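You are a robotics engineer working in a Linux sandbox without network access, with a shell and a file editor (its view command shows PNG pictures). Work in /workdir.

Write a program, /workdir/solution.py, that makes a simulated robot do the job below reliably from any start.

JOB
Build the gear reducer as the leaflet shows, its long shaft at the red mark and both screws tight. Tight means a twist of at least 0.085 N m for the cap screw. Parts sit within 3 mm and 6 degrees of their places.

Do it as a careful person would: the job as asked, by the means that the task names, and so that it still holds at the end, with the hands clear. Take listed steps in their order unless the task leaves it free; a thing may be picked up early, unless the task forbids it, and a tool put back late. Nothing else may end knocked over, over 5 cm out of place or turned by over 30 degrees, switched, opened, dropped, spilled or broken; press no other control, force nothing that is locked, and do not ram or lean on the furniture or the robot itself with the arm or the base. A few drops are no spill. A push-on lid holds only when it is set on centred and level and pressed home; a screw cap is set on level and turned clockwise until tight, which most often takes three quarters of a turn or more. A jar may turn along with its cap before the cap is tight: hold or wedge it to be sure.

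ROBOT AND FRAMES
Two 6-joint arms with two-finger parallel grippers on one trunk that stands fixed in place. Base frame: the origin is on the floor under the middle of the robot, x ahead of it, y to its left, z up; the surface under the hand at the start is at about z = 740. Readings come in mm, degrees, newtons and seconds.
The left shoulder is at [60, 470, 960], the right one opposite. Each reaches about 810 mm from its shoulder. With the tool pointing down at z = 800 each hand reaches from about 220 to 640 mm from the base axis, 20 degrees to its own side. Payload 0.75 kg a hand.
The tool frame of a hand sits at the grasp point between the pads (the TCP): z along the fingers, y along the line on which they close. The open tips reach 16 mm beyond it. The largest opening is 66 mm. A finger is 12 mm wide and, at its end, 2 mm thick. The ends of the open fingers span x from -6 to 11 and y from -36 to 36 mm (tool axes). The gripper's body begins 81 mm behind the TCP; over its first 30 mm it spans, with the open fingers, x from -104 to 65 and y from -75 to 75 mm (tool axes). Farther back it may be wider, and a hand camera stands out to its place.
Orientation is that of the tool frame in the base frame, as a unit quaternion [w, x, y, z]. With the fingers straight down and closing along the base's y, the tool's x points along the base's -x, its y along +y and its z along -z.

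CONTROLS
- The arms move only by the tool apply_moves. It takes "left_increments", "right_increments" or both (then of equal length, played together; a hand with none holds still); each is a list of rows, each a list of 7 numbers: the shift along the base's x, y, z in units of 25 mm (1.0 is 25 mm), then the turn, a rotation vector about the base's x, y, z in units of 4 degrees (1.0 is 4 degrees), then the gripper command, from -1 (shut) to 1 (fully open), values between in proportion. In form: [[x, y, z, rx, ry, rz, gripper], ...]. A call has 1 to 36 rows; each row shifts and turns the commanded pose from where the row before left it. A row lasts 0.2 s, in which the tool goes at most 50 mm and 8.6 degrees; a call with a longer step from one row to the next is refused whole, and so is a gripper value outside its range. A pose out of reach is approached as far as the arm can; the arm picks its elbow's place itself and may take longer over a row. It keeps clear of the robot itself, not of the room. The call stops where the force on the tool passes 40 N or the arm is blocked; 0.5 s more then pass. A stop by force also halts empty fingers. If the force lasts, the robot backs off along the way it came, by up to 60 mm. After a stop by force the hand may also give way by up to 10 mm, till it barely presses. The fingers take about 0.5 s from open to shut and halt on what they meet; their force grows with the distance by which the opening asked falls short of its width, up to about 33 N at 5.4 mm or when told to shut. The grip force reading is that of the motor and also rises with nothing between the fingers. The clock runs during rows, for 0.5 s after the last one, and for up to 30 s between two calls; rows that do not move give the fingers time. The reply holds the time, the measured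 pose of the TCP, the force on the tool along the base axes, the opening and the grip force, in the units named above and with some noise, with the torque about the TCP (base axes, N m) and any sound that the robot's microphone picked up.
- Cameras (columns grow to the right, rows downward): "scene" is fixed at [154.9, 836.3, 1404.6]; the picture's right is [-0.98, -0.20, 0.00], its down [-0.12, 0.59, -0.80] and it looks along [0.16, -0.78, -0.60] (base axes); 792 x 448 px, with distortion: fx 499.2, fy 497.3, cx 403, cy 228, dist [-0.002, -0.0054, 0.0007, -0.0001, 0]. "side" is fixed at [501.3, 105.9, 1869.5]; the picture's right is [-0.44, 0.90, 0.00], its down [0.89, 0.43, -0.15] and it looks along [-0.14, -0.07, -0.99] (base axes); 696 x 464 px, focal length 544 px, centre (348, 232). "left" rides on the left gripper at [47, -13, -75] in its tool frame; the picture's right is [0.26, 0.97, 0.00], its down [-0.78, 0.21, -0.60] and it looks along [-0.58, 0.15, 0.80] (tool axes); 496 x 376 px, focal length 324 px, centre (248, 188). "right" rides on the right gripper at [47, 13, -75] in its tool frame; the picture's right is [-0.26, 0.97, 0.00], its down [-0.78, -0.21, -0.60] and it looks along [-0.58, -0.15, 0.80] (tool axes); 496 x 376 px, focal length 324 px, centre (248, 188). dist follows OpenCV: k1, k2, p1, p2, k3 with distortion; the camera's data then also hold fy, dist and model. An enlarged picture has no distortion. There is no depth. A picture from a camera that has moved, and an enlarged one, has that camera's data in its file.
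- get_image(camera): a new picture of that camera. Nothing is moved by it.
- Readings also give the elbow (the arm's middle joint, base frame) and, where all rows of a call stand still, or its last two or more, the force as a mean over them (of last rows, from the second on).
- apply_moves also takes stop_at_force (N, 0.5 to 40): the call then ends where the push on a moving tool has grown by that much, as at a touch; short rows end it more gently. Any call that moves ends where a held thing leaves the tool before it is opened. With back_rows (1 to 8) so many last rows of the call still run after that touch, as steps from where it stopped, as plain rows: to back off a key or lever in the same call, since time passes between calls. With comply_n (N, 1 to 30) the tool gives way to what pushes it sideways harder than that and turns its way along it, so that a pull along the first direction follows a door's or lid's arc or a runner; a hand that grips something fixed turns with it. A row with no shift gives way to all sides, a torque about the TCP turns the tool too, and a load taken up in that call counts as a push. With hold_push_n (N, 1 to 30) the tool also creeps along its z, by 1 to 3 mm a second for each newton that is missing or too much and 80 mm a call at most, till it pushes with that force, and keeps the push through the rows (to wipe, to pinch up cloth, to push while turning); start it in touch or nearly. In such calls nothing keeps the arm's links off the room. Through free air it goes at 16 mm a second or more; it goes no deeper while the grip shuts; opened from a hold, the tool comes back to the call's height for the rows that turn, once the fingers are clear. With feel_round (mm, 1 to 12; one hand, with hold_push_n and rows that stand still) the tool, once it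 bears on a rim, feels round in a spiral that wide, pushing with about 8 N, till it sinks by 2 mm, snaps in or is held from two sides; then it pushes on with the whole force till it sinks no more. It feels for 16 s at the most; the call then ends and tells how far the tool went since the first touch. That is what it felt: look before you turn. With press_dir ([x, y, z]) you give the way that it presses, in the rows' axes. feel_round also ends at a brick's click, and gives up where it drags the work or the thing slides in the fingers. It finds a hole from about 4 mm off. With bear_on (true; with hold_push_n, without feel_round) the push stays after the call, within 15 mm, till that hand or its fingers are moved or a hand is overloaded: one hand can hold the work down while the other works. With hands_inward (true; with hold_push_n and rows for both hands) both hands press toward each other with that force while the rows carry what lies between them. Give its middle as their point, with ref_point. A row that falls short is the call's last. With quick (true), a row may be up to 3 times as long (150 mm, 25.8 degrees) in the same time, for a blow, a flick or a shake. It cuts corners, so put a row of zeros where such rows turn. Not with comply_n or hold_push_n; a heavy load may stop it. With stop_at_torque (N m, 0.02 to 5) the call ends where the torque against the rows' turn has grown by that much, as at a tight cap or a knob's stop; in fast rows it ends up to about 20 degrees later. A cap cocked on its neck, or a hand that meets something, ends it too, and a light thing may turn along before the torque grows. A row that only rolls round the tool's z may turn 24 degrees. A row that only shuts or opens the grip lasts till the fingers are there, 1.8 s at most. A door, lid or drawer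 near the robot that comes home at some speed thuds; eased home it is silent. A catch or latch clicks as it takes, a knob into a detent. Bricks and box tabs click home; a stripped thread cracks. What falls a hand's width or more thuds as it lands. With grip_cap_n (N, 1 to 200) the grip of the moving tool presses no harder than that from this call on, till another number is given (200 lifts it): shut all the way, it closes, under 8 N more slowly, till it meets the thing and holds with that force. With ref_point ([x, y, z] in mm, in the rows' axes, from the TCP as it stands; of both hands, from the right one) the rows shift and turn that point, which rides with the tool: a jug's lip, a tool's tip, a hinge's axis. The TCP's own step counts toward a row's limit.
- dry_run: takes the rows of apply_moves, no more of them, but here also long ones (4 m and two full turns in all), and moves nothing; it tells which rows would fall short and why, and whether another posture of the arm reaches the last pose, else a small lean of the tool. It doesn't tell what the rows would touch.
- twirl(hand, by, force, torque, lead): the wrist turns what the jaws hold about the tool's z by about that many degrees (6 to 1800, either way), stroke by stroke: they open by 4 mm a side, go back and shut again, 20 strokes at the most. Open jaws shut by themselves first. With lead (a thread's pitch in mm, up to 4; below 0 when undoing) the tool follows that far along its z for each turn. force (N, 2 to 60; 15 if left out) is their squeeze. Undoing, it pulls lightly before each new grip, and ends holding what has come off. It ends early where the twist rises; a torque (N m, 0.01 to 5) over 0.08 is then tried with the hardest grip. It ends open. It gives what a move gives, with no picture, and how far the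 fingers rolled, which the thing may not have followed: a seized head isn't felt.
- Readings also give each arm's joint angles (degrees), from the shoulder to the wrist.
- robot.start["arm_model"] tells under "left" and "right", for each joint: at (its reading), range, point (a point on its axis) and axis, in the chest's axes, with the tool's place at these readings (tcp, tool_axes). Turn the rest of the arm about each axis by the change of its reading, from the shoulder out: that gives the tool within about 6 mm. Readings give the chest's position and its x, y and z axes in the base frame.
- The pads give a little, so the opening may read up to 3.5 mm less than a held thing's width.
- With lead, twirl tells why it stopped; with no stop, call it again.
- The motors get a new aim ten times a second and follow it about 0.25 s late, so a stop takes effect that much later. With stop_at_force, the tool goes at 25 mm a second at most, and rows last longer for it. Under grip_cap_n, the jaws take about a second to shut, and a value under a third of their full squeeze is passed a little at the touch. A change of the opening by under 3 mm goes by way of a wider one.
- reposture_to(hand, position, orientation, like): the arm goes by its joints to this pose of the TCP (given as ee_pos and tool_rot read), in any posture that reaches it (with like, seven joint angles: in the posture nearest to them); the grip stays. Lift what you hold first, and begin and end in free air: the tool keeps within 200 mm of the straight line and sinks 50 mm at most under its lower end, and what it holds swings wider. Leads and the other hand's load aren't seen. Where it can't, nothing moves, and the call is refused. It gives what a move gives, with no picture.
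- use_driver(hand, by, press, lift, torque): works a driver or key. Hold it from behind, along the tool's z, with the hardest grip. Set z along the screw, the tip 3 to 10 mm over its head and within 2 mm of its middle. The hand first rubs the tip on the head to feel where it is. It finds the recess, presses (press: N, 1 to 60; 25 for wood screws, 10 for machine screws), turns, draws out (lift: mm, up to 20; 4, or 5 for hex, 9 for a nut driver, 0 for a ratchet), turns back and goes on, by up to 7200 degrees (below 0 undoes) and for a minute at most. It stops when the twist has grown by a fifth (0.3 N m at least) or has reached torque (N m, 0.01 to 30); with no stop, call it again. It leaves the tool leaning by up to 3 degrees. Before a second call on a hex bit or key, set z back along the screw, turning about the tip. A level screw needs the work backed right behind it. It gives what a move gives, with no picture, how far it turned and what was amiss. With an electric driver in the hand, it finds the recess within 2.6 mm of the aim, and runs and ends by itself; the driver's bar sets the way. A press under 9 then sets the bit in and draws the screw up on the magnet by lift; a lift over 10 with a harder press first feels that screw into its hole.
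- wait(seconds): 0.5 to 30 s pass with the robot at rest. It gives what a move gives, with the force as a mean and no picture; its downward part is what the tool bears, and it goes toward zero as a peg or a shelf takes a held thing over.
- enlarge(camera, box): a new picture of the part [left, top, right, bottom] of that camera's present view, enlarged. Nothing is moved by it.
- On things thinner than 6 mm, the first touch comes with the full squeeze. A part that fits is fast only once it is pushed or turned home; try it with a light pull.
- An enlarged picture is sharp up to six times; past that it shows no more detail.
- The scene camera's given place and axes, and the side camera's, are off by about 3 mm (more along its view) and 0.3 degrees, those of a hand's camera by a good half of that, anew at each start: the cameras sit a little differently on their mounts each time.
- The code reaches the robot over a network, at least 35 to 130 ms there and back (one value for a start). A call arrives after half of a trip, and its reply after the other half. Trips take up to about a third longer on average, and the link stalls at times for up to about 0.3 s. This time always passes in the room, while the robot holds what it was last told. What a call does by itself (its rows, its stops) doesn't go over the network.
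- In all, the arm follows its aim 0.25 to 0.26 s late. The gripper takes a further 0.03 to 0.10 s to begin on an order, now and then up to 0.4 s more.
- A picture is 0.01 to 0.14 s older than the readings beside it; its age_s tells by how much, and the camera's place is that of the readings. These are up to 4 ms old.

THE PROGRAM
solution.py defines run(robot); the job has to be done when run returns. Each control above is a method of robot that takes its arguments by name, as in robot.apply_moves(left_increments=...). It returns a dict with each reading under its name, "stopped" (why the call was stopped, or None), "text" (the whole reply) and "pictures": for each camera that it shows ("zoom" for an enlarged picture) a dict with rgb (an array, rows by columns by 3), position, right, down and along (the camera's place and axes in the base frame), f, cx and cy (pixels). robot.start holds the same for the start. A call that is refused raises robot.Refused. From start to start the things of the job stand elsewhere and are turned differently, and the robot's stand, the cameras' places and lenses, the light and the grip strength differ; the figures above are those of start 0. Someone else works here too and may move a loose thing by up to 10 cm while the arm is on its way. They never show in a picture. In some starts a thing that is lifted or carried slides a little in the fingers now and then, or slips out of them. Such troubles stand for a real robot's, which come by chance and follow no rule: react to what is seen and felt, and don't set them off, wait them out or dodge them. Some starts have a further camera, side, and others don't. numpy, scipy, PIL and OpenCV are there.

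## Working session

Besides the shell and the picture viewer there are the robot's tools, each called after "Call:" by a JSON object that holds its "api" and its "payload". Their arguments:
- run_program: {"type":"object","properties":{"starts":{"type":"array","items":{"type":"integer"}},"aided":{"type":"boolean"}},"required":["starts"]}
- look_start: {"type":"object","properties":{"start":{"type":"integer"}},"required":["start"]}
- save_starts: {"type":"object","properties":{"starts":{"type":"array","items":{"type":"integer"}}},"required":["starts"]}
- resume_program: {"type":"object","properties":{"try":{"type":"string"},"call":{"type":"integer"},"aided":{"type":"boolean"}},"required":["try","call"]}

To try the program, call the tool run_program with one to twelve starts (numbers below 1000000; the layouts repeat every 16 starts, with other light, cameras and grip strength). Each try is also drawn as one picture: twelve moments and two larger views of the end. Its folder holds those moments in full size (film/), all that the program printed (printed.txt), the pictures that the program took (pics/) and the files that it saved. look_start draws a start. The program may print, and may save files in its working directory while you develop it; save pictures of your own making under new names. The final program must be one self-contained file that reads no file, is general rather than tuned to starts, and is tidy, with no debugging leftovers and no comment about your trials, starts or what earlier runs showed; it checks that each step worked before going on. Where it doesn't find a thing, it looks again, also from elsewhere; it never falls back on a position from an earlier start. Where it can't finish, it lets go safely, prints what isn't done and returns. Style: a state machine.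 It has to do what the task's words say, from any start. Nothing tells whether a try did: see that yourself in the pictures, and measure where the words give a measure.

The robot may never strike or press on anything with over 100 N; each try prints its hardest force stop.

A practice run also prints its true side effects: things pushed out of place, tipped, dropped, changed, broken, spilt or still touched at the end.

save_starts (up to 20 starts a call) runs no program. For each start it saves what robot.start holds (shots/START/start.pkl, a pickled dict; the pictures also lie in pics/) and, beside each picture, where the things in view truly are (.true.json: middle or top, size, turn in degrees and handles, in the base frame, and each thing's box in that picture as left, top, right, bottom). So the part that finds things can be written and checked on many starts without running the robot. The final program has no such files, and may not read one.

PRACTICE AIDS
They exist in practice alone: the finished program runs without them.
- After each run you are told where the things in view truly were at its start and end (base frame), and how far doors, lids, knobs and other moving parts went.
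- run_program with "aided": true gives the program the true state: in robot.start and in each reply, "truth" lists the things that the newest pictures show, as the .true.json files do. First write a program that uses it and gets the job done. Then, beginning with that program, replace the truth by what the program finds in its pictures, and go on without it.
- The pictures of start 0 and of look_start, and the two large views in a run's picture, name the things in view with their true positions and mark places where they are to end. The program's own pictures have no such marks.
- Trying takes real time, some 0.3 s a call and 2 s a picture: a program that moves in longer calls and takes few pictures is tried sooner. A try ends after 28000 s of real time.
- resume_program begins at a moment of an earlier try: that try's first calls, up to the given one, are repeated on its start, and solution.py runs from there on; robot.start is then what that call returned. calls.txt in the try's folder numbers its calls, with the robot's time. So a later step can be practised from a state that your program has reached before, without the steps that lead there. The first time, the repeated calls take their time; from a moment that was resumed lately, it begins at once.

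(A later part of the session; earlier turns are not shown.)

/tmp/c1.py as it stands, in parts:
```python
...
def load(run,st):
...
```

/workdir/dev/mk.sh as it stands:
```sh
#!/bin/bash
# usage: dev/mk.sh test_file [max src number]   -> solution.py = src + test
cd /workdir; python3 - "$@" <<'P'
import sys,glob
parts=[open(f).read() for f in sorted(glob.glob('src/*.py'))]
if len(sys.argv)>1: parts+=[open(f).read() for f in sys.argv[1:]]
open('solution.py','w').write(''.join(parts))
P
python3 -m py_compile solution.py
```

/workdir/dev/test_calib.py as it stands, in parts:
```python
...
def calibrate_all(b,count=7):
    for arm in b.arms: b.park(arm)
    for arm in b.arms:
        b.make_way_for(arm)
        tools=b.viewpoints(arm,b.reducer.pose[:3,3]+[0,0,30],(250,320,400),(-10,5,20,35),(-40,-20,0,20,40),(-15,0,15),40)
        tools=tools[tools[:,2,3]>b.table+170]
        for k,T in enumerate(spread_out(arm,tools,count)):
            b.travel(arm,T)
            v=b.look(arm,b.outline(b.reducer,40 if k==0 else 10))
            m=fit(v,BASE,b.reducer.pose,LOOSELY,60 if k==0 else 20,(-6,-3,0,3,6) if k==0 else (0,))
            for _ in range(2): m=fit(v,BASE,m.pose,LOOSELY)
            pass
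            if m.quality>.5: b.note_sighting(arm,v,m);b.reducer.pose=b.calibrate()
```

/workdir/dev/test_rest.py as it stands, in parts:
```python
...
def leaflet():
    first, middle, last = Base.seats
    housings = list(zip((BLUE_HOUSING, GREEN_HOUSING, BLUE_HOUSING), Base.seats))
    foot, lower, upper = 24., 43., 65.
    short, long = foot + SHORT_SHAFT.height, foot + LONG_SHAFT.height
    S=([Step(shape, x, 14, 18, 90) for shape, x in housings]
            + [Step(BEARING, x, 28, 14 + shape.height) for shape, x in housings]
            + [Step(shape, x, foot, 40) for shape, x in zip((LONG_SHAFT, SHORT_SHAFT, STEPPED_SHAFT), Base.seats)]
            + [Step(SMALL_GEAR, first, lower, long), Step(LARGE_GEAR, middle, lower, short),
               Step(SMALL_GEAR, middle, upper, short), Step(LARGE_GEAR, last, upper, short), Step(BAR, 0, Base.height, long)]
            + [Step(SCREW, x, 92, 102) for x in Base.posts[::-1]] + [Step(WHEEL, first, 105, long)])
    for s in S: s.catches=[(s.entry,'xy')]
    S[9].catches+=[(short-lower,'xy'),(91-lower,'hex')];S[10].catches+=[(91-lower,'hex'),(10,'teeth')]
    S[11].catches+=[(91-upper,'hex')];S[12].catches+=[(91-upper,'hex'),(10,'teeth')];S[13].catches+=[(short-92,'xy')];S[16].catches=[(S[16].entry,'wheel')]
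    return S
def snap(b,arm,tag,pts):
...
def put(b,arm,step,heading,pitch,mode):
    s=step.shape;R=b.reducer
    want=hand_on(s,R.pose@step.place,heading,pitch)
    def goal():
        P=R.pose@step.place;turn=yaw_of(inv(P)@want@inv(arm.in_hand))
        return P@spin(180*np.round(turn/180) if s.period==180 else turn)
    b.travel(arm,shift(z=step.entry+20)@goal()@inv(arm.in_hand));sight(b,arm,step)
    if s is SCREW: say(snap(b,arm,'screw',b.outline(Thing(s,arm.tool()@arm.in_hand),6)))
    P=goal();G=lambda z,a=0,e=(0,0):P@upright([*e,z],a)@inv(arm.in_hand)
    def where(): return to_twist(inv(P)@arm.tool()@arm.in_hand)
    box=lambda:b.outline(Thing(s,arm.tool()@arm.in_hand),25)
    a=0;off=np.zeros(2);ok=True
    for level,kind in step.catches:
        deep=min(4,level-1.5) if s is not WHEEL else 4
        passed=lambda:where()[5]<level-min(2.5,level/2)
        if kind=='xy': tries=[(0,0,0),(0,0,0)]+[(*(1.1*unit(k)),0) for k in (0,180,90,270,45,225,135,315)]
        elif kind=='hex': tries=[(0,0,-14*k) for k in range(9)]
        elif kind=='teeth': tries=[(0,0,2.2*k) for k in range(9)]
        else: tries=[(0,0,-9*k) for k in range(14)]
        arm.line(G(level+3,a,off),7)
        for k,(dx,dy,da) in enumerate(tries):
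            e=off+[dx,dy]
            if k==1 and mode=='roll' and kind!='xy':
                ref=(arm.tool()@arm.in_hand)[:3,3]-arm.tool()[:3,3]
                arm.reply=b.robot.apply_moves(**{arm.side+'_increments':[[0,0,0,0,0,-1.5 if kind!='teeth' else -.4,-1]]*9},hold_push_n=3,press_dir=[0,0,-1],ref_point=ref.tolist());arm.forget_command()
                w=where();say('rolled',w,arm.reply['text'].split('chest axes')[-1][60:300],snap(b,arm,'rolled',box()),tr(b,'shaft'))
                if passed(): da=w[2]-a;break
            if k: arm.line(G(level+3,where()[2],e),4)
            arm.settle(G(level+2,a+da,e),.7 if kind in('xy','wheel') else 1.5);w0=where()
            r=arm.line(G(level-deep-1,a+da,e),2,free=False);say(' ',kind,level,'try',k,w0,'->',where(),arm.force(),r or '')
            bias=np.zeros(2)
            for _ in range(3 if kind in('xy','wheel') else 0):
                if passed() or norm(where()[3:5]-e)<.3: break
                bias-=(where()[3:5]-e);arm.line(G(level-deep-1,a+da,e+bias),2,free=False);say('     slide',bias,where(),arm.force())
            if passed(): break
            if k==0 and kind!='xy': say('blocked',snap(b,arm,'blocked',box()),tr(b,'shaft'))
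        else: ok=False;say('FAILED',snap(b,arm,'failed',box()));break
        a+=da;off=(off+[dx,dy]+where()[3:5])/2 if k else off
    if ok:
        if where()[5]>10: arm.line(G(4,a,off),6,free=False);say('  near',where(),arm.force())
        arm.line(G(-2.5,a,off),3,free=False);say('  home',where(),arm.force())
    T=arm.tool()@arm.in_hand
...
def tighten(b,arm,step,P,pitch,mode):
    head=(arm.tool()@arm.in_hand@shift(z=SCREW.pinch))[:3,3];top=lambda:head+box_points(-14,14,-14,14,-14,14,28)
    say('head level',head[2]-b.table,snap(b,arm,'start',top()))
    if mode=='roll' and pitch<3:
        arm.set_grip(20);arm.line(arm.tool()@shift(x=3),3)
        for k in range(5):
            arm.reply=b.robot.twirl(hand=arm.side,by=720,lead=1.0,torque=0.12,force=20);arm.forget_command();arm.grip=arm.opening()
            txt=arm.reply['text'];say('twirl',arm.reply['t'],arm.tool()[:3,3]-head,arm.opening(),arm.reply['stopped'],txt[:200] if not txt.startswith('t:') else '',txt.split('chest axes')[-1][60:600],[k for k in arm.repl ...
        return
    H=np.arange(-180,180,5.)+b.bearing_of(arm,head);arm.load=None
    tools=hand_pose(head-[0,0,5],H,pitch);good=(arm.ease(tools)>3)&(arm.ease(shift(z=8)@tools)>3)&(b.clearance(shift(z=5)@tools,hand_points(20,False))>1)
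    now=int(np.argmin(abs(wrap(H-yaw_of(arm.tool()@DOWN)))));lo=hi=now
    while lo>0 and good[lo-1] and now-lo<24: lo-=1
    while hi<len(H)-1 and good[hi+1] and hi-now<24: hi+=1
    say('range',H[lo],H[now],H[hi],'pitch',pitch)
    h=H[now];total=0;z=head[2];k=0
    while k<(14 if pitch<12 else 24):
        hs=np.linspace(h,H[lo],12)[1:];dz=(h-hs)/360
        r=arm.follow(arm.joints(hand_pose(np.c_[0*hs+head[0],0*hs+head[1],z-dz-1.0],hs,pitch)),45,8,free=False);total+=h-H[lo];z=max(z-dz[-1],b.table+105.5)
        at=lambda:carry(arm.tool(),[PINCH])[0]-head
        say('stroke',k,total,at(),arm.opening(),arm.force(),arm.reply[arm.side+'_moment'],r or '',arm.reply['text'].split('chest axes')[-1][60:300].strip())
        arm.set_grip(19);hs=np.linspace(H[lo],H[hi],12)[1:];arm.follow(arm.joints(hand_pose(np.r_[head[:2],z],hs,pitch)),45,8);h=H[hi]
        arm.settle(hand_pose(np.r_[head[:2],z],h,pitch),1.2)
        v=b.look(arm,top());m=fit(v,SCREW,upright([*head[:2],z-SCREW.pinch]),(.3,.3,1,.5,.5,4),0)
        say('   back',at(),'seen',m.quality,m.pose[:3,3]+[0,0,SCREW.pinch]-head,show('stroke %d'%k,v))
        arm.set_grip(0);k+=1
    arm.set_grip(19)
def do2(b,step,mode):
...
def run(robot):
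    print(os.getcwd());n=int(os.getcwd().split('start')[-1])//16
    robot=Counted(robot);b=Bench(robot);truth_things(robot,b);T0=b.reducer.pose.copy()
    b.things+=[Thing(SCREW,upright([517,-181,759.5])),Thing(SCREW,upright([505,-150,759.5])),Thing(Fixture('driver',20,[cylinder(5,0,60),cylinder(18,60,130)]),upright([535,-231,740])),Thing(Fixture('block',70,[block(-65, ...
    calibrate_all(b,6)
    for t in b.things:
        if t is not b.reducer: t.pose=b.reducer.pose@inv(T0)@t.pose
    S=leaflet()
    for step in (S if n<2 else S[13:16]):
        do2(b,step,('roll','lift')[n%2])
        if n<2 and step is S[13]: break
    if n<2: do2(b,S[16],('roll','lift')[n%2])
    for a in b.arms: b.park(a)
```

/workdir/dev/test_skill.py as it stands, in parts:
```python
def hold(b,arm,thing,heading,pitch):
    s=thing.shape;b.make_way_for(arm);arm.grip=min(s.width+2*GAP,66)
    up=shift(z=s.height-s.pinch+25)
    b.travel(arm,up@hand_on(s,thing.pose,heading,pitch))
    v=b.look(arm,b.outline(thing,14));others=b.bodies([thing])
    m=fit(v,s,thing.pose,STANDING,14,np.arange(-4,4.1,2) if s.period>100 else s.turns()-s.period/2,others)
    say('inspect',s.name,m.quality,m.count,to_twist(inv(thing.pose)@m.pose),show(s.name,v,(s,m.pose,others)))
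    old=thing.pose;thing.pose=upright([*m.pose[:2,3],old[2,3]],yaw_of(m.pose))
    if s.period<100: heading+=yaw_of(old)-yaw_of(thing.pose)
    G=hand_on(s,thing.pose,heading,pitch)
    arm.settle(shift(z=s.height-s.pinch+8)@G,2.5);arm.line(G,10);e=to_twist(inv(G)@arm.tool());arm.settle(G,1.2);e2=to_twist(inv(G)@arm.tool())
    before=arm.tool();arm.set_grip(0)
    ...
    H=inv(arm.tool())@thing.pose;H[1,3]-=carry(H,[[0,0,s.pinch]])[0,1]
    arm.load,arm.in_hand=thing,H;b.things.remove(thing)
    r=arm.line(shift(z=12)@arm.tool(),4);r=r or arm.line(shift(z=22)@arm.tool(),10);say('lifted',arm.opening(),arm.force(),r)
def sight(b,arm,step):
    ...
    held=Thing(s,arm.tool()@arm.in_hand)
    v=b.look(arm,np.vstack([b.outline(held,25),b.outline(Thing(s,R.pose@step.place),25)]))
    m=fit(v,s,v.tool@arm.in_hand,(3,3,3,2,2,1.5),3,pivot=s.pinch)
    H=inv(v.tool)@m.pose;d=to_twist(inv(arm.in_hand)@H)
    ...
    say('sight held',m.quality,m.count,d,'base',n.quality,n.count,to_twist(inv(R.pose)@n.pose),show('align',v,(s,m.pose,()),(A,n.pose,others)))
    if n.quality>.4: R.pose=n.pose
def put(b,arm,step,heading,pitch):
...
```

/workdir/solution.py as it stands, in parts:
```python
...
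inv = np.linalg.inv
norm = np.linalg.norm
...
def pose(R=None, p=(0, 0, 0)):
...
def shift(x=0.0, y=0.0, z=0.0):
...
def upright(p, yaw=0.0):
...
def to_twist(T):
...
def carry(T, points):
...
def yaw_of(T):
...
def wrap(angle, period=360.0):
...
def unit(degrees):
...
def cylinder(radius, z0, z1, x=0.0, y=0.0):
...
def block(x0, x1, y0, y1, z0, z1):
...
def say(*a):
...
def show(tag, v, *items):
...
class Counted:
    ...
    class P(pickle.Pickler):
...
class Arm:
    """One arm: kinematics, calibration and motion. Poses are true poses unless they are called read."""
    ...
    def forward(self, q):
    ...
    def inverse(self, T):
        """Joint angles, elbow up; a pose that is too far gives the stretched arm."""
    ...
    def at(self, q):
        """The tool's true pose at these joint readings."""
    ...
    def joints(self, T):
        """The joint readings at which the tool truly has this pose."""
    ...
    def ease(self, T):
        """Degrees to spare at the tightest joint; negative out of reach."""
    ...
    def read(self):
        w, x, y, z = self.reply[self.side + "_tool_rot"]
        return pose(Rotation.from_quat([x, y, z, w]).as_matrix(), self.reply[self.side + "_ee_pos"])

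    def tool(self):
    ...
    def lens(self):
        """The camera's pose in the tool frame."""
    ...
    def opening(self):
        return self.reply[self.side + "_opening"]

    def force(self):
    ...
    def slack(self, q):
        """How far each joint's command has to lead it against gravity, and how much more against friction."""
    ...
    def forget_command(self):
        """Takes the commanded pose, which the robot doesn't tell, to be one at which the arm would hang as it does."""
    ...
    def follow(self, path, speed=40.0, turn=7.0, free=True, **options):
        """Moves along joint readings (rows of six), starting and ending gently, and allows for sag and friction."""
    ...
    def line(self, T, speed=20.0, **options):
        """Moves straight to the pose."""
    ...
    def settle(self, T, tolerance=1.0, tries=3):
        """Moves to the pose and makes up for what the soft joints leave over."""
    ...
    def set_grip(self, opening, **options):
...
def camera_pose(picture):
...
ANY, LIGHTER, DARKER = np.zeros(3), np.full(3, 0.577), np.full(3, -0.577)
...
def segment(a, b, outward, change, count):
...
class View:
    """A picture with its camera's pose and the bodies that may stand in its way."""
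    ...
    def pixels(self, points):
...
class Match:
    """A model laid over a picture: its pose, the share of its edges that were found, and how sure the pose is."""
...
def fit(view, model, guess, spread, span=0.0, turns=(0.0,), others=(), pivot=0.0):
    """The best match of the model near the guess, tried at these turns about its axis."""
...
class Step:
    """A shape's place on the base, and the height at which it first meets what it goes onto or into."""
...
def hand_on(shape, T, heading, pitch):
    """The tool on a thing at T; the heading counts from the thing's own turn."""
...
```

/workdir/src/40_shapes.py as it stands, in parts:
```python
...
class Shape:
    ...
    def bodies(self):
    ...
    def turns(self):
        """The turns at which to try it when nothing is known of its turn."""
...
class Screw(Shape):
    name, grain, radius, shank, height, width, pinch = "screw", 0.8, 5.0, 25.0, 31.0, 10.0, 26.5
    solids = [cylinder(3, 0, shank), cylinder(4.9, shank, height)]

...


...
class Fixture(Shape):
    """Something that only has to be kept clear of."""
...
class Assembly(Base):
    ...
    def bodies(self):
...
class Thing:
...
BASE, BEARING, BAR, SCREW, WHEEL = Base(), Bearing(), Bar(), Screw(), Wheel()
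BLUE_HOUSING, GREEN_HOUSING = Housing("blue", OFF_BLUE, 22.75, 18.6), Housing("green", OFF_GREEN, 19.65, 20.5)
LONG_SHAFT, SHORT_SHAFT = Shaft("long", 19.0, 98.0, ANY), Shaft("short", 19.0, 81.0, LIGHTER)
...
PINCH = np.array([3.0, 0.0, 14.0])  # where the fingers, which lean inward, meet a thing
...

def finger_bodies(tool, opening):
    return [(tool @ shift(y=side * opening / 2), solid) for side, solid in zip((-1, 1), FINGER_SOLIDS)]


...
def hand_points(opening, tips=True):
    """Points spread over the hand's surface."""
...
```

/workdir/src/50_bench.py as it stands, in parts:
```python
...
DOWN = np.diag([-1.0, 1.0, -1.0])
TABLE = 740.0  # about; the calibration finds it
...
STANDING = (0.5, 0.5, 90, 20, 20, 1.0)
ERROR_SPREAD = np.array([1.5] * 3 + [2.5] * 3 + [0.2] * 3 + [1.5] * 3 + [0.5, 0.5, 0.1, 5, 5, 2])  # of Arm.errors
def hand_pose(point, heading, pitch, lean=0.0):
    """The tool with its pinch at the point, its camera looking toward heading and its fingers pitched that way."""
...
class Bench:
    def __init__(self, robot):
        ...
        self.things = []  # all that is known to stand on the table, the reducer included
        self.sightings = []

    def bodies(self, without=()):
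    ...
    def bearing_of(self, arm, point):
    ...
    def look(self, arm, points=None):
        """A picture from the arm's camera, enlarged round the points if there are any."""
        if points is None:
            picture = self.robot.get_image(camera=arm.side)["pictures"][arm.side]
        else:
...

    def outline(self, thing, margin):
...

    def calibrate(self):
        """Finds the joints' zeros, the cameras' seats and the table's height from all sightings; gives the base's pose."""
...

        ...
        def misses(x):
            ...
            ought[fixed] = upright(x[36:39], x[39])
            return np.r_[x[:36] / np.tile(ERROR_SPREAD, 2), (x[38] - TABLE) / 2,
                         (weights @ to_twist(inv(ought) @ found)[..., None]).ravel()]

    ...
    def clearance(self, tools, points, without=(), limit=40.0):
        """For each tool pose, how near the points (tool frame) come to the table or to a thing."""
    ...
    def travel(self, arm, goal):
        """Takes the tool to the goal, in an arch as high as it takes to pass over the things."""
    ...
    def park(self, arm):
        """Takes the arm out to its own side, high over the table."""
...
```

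View /tmp/a.png

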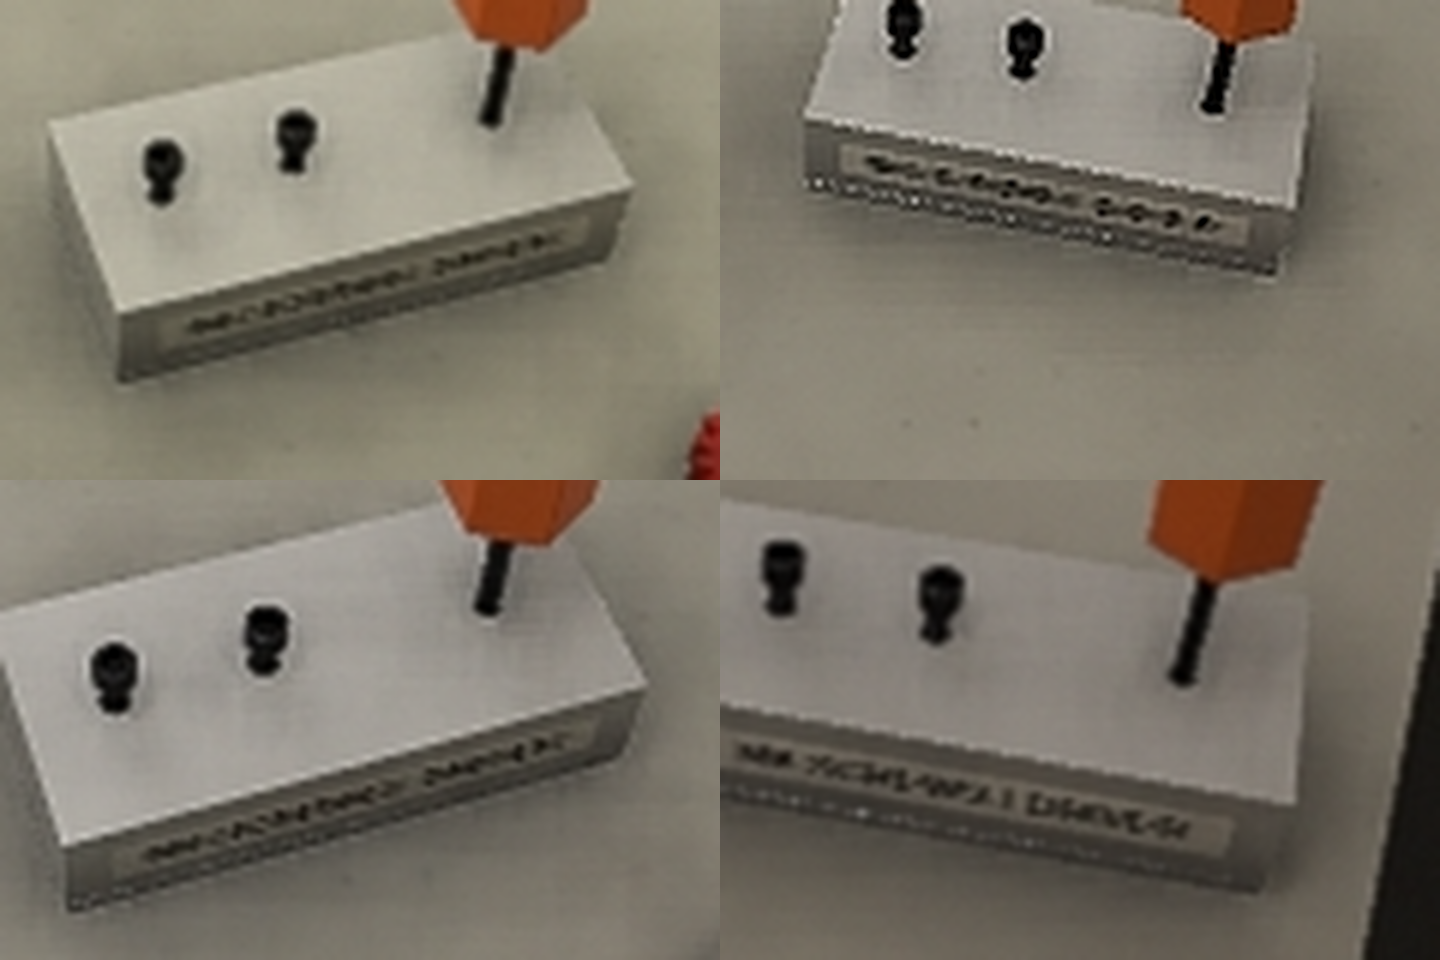

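```bash
cd /workdir; python3 - <<'P'
s=open('src/40_shapes.py').read()
s=s.replace('"screw", 0.8, 5.0, 25.0, 31.0, 10.0, 26.5','"screw", 0.8, 5.0, 30.0, 36.0, 10.0, 31.5')
s=s.replace('''def finger_bodies(tool, opening):''','''class Fingers(Shape):
    """The outline of the open fingers as the hand's own camera sees it."""
    period, grain = 360.0, 2.0

    def edges(self, eye):
        left = np.vstack([segment([7, 32.77, 16], [-1.47, 32.77, 16], [0, -1, 1], LIGHTER, 8),
                          segment([-1.47, 32.77, 16], [-14.21, 36.24, -20], [-1, 0, 0], LIGHTER, 12),
                          segment([8.06, 35.66, 16], [13.49, 46.28, -10], [1, 0, 0], LIGHTER, 12)])
        return np.vstack([left, left * ([1, -1, 1] * 3 + [1, 1, 1])])


def finger_bodies(tool, opening):''')
open('src/40_shapes.py','w').write(s)
s=open('src/50_bench.py').read()
s=s.replace('''        self.sightings = []
''','''        self.sightings, self.fingers = [], {}
''')
s=s.replace('''    def calibrate(self):''','''    def note_fingers(self, arm, picture):
        """Measures, in a whole picture, where the camera sits with respect to the open fingers."""
        match = fit(View(picture, arm.mount), Fingers(), np.eye(4), (0.15, 0.15, 0.15, 2, 2, 2), 4)
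        if match.quality > 0.8:
            covariance = inv(match.information + 1e-4 * np.eye(6)) + np.diag([0.1, 0.1, 0.1, 0.15, 0.15, 0.15]) ** 2
            self.fingers[arm] = inv(arm.mount) @ match.pose, inv(np.linalg.cholesky(covariance))
            arm.errors[6:12] = to_twist(inv(arm.mount) @ inv(match.pose) @ arm.mount)

    def calibrate(self):''')
s=s.replace('''            return np.r_[x[:36] / np.tile(ERROR_SPREAD, 2), (x[38] - TABLE) / 2,
                         (weights @ to_twist(inv(ought) @ found)[..., None]).ravel()]''','''            seats = [weight @ to_twist(arm.lens() @ fingers) for arm, (fingers, weight) in self.fingers.items()]
            return np.r_[x[:36] / np.tile(ERROR_SPREAD, 2), (x[38] - TABLE) / 2,
                         (weights @ to_twist(inv(ought) @ found)[..., None]).ravel(), np.ravel(seats)]''')
open('src/50_bench.py','w').write(s)
s=open('dev/test_calib.py').read()
s=s.replace("    for arm in b.arms: b.park(arm)\n    for arm","    for arm in b.arms: b.note_fingers(arm,b.robot.start['pictures'][arm.side]);say('seat',arm.errors[6:12]);b.park(arm)\n    for arm")
open('dev/test_calib.py','w').write(s)
s=open('dev/test_skill.py').read()
s=s.replace("""    say('inspect',s.name""","""    if norm(m.pose[:2,3]-thing.pose[:2,3])>6:
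        thing.pose=upright([*m.pose[:2,3],thing.pose[2,3]],yaw_of(thing.pose));b.travel(arm,up@hand_on(s,thing.pose,heading,pitch));v=b.look(arm,b.outline(thing,14))
        m=fit(v,s,thing.pose,STANDING,5,np.arange(-4,4.1,2) if s.period>100 else s.turns()-s.period/2,others)
    say('inspect',s.name""")
s=s.replace("r=r or arm.line(shift(z=22)@arm.tool(),10)","r=r or arm.line(shift(z=22 if s is not SCREW else 30)@arm.tool(),10)")
s=s.replace("m=fit(v,s,v.tool@arm.in_hand,(3,3,3,2,2,1.5),3,pivot=s.pinch)","m=fit(v,s,v.tool@arm.in_hand,(3,3,3,2,2,1.5),3,pivot=s.pinch);m=fit(v,s,m.pose,(3,3,3,2,2,1.5),0,pivot=s.pinch) if s is SCREW else m")
s=s.replace("    if n.quality>.4: R.pose=n.pose","""    if n.quality>.4 and n.count>25: R.pose=upright([*n.pose[:2,3],R.pose[2,3]],yaw_of(n.pose))
    step.off=np.zeros(3)
    tg={SCREW:BAR,WHEEL:LONG_SHAFT}.get(s)
    if tg:
        t=[t for t in A.things if t.shape is tg][0];oth=others+[(R.pose@T,so) for k in A.things if k is not t for T,so in k.bodies()]
        k=fit(v,tg,R.pose@t.pose,(.3,.3,.5,2,2,.7),2,others=oth);pt=inv(t.pose)@step.place@shift(z=step.entry)
        d=(inv(R.pose)@k.pose@pt)[:3,3]-(step.place@shift(z=step.entry))[:3,3];say('target',k.quality,k.count,d,show('target',v,(tg,k.pose,oth)))
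        if k.quality>.5: step.off=d*[1,1,0]""")
s=s.replace("b.outline(Thing(s,R.pose@step.place),25)]))","b.outline(Thing(s,R.pose@step.place@shift(z=step.entry*(s is SCREW))),25 if s is not SCREW else 12)]))").replace("b.outline(held,25)","b.outline(held,25 if s is not SCREW else 8)")
open('dev/test_skill.py','w').write(s)
s=open('dev/test_rest.py').read()
s=s.replace("Step(SCREW, x, 92, 102)","Step(SCREW, x, 102-SCREW.shank, 102)").replace("S[16].catches=","S[14].catches+=[(SCREW.shank-10,'xy')];S[15].catches+=[(SCREW.shank-10,'xy')];S[16].catches=")
s=s.replace("P=R.pose@step.place;turn=yaw_of(inv(P)@want","P=R.pose@pose(p=getattr(step,'off',np.zeros(3)))@step.place;turn=yaw_of(inv(P)@want")
s=s.replace("    b.travel(arm,shift(z=step.entry+20)@goal()@inv(arm.in_hand));sight","    back=unit(yaw_of(want@pose(DOWN)))*{WHEEL:-22,BLUE_HOUSING:-10,GREEN_HOUSING:-10}.get(s,0)\n    b.travel(arm,shift(*back,step.entry+20)@goal()@inv(arm.in_hand));sight")
s=s.replace("    if s is SCREW: say(snap(b,arm,'screw',b.outline(Thing(s,arm.tool()@arm.in_hand),6)))","""    if s is SCREW:
        say(snap(b,arm,'screw',b.outline(Thing(s,arm.tool()@arm.in_hand),6)));sc=b.robot.start['pictures']['scene'];u=View(sc,camera_pose(sc)).pixels([arm.tool()[:3,3]-[0,0,35]])[0]
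        u=np.clip(u,[61,35],[730,412]);b.robot.enlarge(camera='scene',box=[int(k) for k in np.r_[u-[60,34],u+[60,34]]])""")
s=s.replace("arm.line(G(level+3,a,off),7)","(level==step.entry and norm(back) and arm.line(G(level+12),10));arm.line(G(level+3,a,off),7)")
s=s.replace("bias-=(where()[3:5]-e)","bias-=np.clip(where()[3:5]-e,-2,2)")
s=s.replace("""    if ok:
""","""    if ok and s is SCREW:
        for z in (12,8,4):
            arm.line(G(z,a,off),2,free=False);say('  in',z,where(),arm.force())
            if where()[5]>z+2: break
    elif ok:
""")
s=s.replace("head=(arm.tool()@arm.in_hand@shift(z=SCREW.pinch))[:3,3];","head=(arm.tool()@arm.in_hand@shift(z=SCREW.shank+3))[:3,3];head[:2]=P[:2,3];")
a=s.index("    say('head level'");b=s.index("def do2")
s=s[:a]+'''    say('head level',head[2]-b.table,snap(b,arm,'start',top()));arm.set_grip(19);arm.load=None
    h=yaw_of(arm.tool()@pose(DOWN));R=b.reducer;bar=[t for t in R.shape.things if t.shape is BAR][0]
    def see(tag):
        v=b.look(arm,top());oth=Thing(BAR,R.pose@bar.pose).bodies();g=upright(head-[0,0,SCREW.shank+3])
        m=max((fit(v,SCREW,g@shift(z=dz),(1,1,1,1.5,1.5,3),1.5,others=oth,pivot=SCREW.shank) for dz in(-4,0,3)),key=lambda m:m.quality);p=carry(m.pose,[[0,0,SCREW.shank+3]])[0]
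        say('   seen',m.quality,m.count,p[:2]-P[:2,3],'level',p[2]-b.table,show(tag,v,(SCREW,m.pose,oth)))
        if m.quality>.5: head[:]=p;head[2]=max(head[2],b.table+105)
    see('free')
    if mode=='roll' and pitch<3:
        for k in range(5):
            arm.settle(hand_pose(head,h,0)@shift(x=2.5),.8)
            arm.reply=b.robot.twirl(hand=arm.side,by=720,lead=1.0,torque=0.12,force=20);arm.forget_command();arm.grip=arm.opening()
            txt=arm.reply['text'];say('twirl',arm.reply['t'],carry(arm.tool(),[[0,0,14]])[0]-head,arm.opening(),arm.reply['stopped'],txt.split('chest axes')[-1][55:600].replace('\\n',' | '))
            arm.set_grip(19);h=yaw_of(arm.tool()@pose(DOWN));see('twirl')
        return
    H=np.arange(-180,180,5.)+b.bearing_of(arm,head)
    tools=hand_pose(head-[0,0,5],H,pitch);good=(arm.ease(tools)>3)&(arm.ease(shift(z=8)@tools)>3)&(b.clearance(shift(z=6)@tools,hand_points(20,False))>1)
    now=int(np.argmin(abs(wrap(H-h))));lo=hi=now
    while lo>0 and good[lo-1] and now-lo<24: lo-=1
    while hi<len(H)-1 and good[hi+1] and hi-now<24: hi+=1
    say('range',H[lo],H[now],H[hi],'pitch',pitch)
    h=H[now];total=0;k=0
    while k<(16 if pitch<12 else 24):
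        arm.settle(hand_pose(head,h,pitch),1.2);at=lambda:carry(arm.tool(),[PINCH])[0]-head;w=at();arm.set_grip(0)
        hs=np.linspace(h,H[lo],12)[1:];dz=(h-hs)/360
        r=arm.follow(arm.joints(hand_pose(np.c_[0*hs+head[0],0*hs+head[1],np.maximum(head[2]-dz-.7,b.table+105)],hs,pitch)),45,8,free=False);total+=h-H[lo]
        say('stroke',k,total,w,at(),arm.opening(),arm.force(),arm.reply[arm.side+'_moment'],r or '',arm.reply['text'].split('chest axes')[-1][55:300].strip())
        arm.set_grip(19);hs=np.linspace(H[lo],H[hi],12)[1:];arm.follow(arm.joints(hand_pose(head+[0,0,1],hs,pitch)),45,8);h=H[hi]
        see('stroke %d'%k);k+=1
'''+s[b:]
a=s.index("    b.things+=[Thing(SCREW");b=s.index("    calibrate_all(b,6)")
s=s[:a]+"    b.things+=[Thing(SCREW,upright([522,-157,749])),Thing(SCREW,upright([534,-189,749])),Thing(Fixture('driver',20,[cylinder(5,0,60),cylinder(18,60,130)]),upright([551,-238,740])),Thing(Fixture('block',70,[block(-65,65,-29,29,0,30)]),upright([536,-198,740],-70))]\n"+s[b:]
a=s.index("    for step in (S if");b=s.index("    for a in b.arms: b.park(a)")
s=s[:a]+"""    for step in S:
        try: do2(b,step,('roll','lift')[n%2])
        except Exception:
            import traceback;traceback.print_exc()
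            if step.shape is not SCREW: raise
"""+s[b:]
open('dev/test_rest.py','w').write(s)
P
cat > dev/stub.py <<'E'
"""kinematic stub: catches crashes only"""
import sys,pickle,os,json,numpy as np
sys.path.insert(0,'/workdir');n=int(sys.argv[1]);os.makedirs(f'/tmp/x_start{n}',exist_ok=True);os.chdir(f'/tmp/x_start{n}')
import solution as S
from scipy.spatial.transform import Rotation as Ro
s0=pickle.load(open(f'/workdir/shots/{n%32}/start.pkl','rb'));s0['truth']=json.load(open(f'/workdir/shots/0/pics/000_side.true.json'))
class R:
    start=s0;Refused=ValueError
    def __init__(s): s.A={k:S.Arm(s,k) for k in('left','right')};s.T={k:a.read() for k,a in s.A.items()};s.o=dict(left=66,right=66);s.t=0
    def rep(s,**k):
        r=dict(s0);r['t']=s.t
        for a,T in s.T.items():
            x,y,z,w=Ro.from_matrix(T[:3,:3]).as_quat();r[a+'_tool_rot']=[w,x,y,z];r[a+'_ee_pos']=T[:3,3].tolist();r[a+'_opening']=s.o[a]
        r.update(k);return r
    def apply_moves(s,**k):
        for a,arm in s.A.items():
            for row in k.get(a+'_increments',[]):
                row=np.array(row);assert np.linalg.norm(row[:3])<=2 and np.linalg.norm(row[3:6])<=2.15 and abs(row[6])<=1,row
                C=arm.command;arm.command=S.pose(Ro.from_rotvec(row[3:6]*4,degrees=True).as_matrix()@C[:3,:3],C[:3,3]+25*row[:3]);s.o[a]=33*(row[6]+1);s.t+=.2
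                q=arm.inverse(arm.command);q0=arm.inverse(s.T[a]);sag,f=arm.slack(q0);sag,f=arm.slack(q-sag);s.T[a]=arm.forward(np.clip(q0,q-sag-f,q-sag+f))
        s.t+=.6;return s.rep()
    def twirl(s,**k): return s.rep()
    def enlarge(s,camera,box):
        if camera=='scene': return s.rep()
        C=s.T[camera]@s.A[camera].mount;p=dict(s0['pictures'][camera]);p.update(position=C[:3,3],right=C[:3,0],down=C[:3,1],along=C[:3,2]);return s.rep(pictures={'zoom':p})
S.fit=lambda v,m,g,*a,**k:S.Match(g,.9,99,np.eye(6))
S.show=lambda *a:''
S.run(R())
E
dev/mk.sh dev/test_calib.py dev/test_skill.py dev/test_rest.py; time python3 dev/stub.py 0 2>&1 | grep -E "=====|Error|Trace|range|travel|line " ; python3 dev/stub.py 16 2>&1 | grep -E "Error|Trace|range|travel|line "
```

```text
===== blue housing left 0.36 0.0 280.0 280.0 27 47.6
===== green housing left 1.65 0.0 140.0 320.0 47 80.8
===== blue housing left 4.25 20.0 290.0 290.0 66 110.2
===== bearing left 0.94 0.0 270.0 40.0 86 145.8
===== bearing left 0.65 0.0 120.0 40.0 104 173.0
===== bearing left 2.41 10.0 90.0 40.0 122 202.0
===== long shaft left 0.01 0.0 80.0 50.0 140 228.2
===== short shaft left 0.0 0.0 70.0 40.0 159 258.8
===== stepped shaft left 0.36 10.0 80.0 40.0 178 288.8
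===== small gear left 2.59 20.0 40.0 20.0 197 321.2
===== large gear right 2.02 15.0 110.0 150.0 221 360.2
===== small gear right 1.27 15.0 30.0 150.0 244 401.6
===== large gear right 0.52 0.0 310.0 150.0 265 436.2
===== bridge bar left 0.44 0.0 0.0 0.0 287 474.0
===== screw right 0.56 5.0 60.0 140.0 309 511.8
range -69.75 50.25 170.25 pitch 5.0
===== screw left inf 0.0 0.0 0.0 418 811.4
===== hand wheel right 3.35 30.0 310.0 150.0 418 811.4
range -69.75 50.25 170.25 pitch 5.0
real	0m41.968s
user	0m42.769s
sys	0m0.207s
```

```bash
cd /workdir; sed -i "s/for x in Base.posts\[::-1\]\]/for x in Base.posts]/; s/if mode=='roll' and pitch<3:/if mode=='roll' and pitch<12:/" dev/test_rest.py; dev/mk.sh dev/test_calib.py dev/test_skill.py dev/test_rest.py; python3 dev/stub.py 0 2>&1 | grep -E "===== screw|Error|Trace|range|travel|line |twirl"
```

```text
===== screw left inf 0.0 0.0 0.0 309 511.8
===== screw right 0.56 5.0 60.0 140.0 309 511.8
twirl 546.6 [ 0.33  0.36 -0.02] 19.0 None 1.0]]
twirl 547.6 [ 0.33  0.36 -0.02] 19.0 None 1.0]]
twirl 548.6 [ 0.33  0.36 -0.02] 19.0 None 1.0]]
twirl 549.6 [ 0.33  0.36 -0.02] 19.0 None 1.0]]
twirl 550.6 [ 0.33  0.36 -0.02] 19.0 None 1.0]]
```

```bash
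cd /workdir; python3 - <<'P'
s=open('dev/test_rest.py').read()
s=s.replace("    if mode=='roll' and pitch<12:","    if b.n==2: pitch=30;b.travel(arm,hand_pose(head+[0,0,15],b.bearing_of(arm,head),30));h=b.bearing_of(arm,head);see('pitched')\n    if b.n in (0,3):")
s=s.replace("    S=leaflet()\n    for step in S:","    S=leaflet();b.n=n\n    for step in S:")
open('dev/test_rest.py','w').write(s)
P
dev/mk.sh dev/test_calib.py dev/test_skill.py dev/test_rest.py; python3 dev/stub.py 32 2>&1 | grep -E "===== screw|Error|Trace|range|travel|line |twirl"
```

```text
===== screw left inf 0.0 0.0 0.0 309 511.8
===== screw right 0.56 5.0 60.0 140.0 309 511.8
range -69.75 50.25 170.25 pitch 30
```

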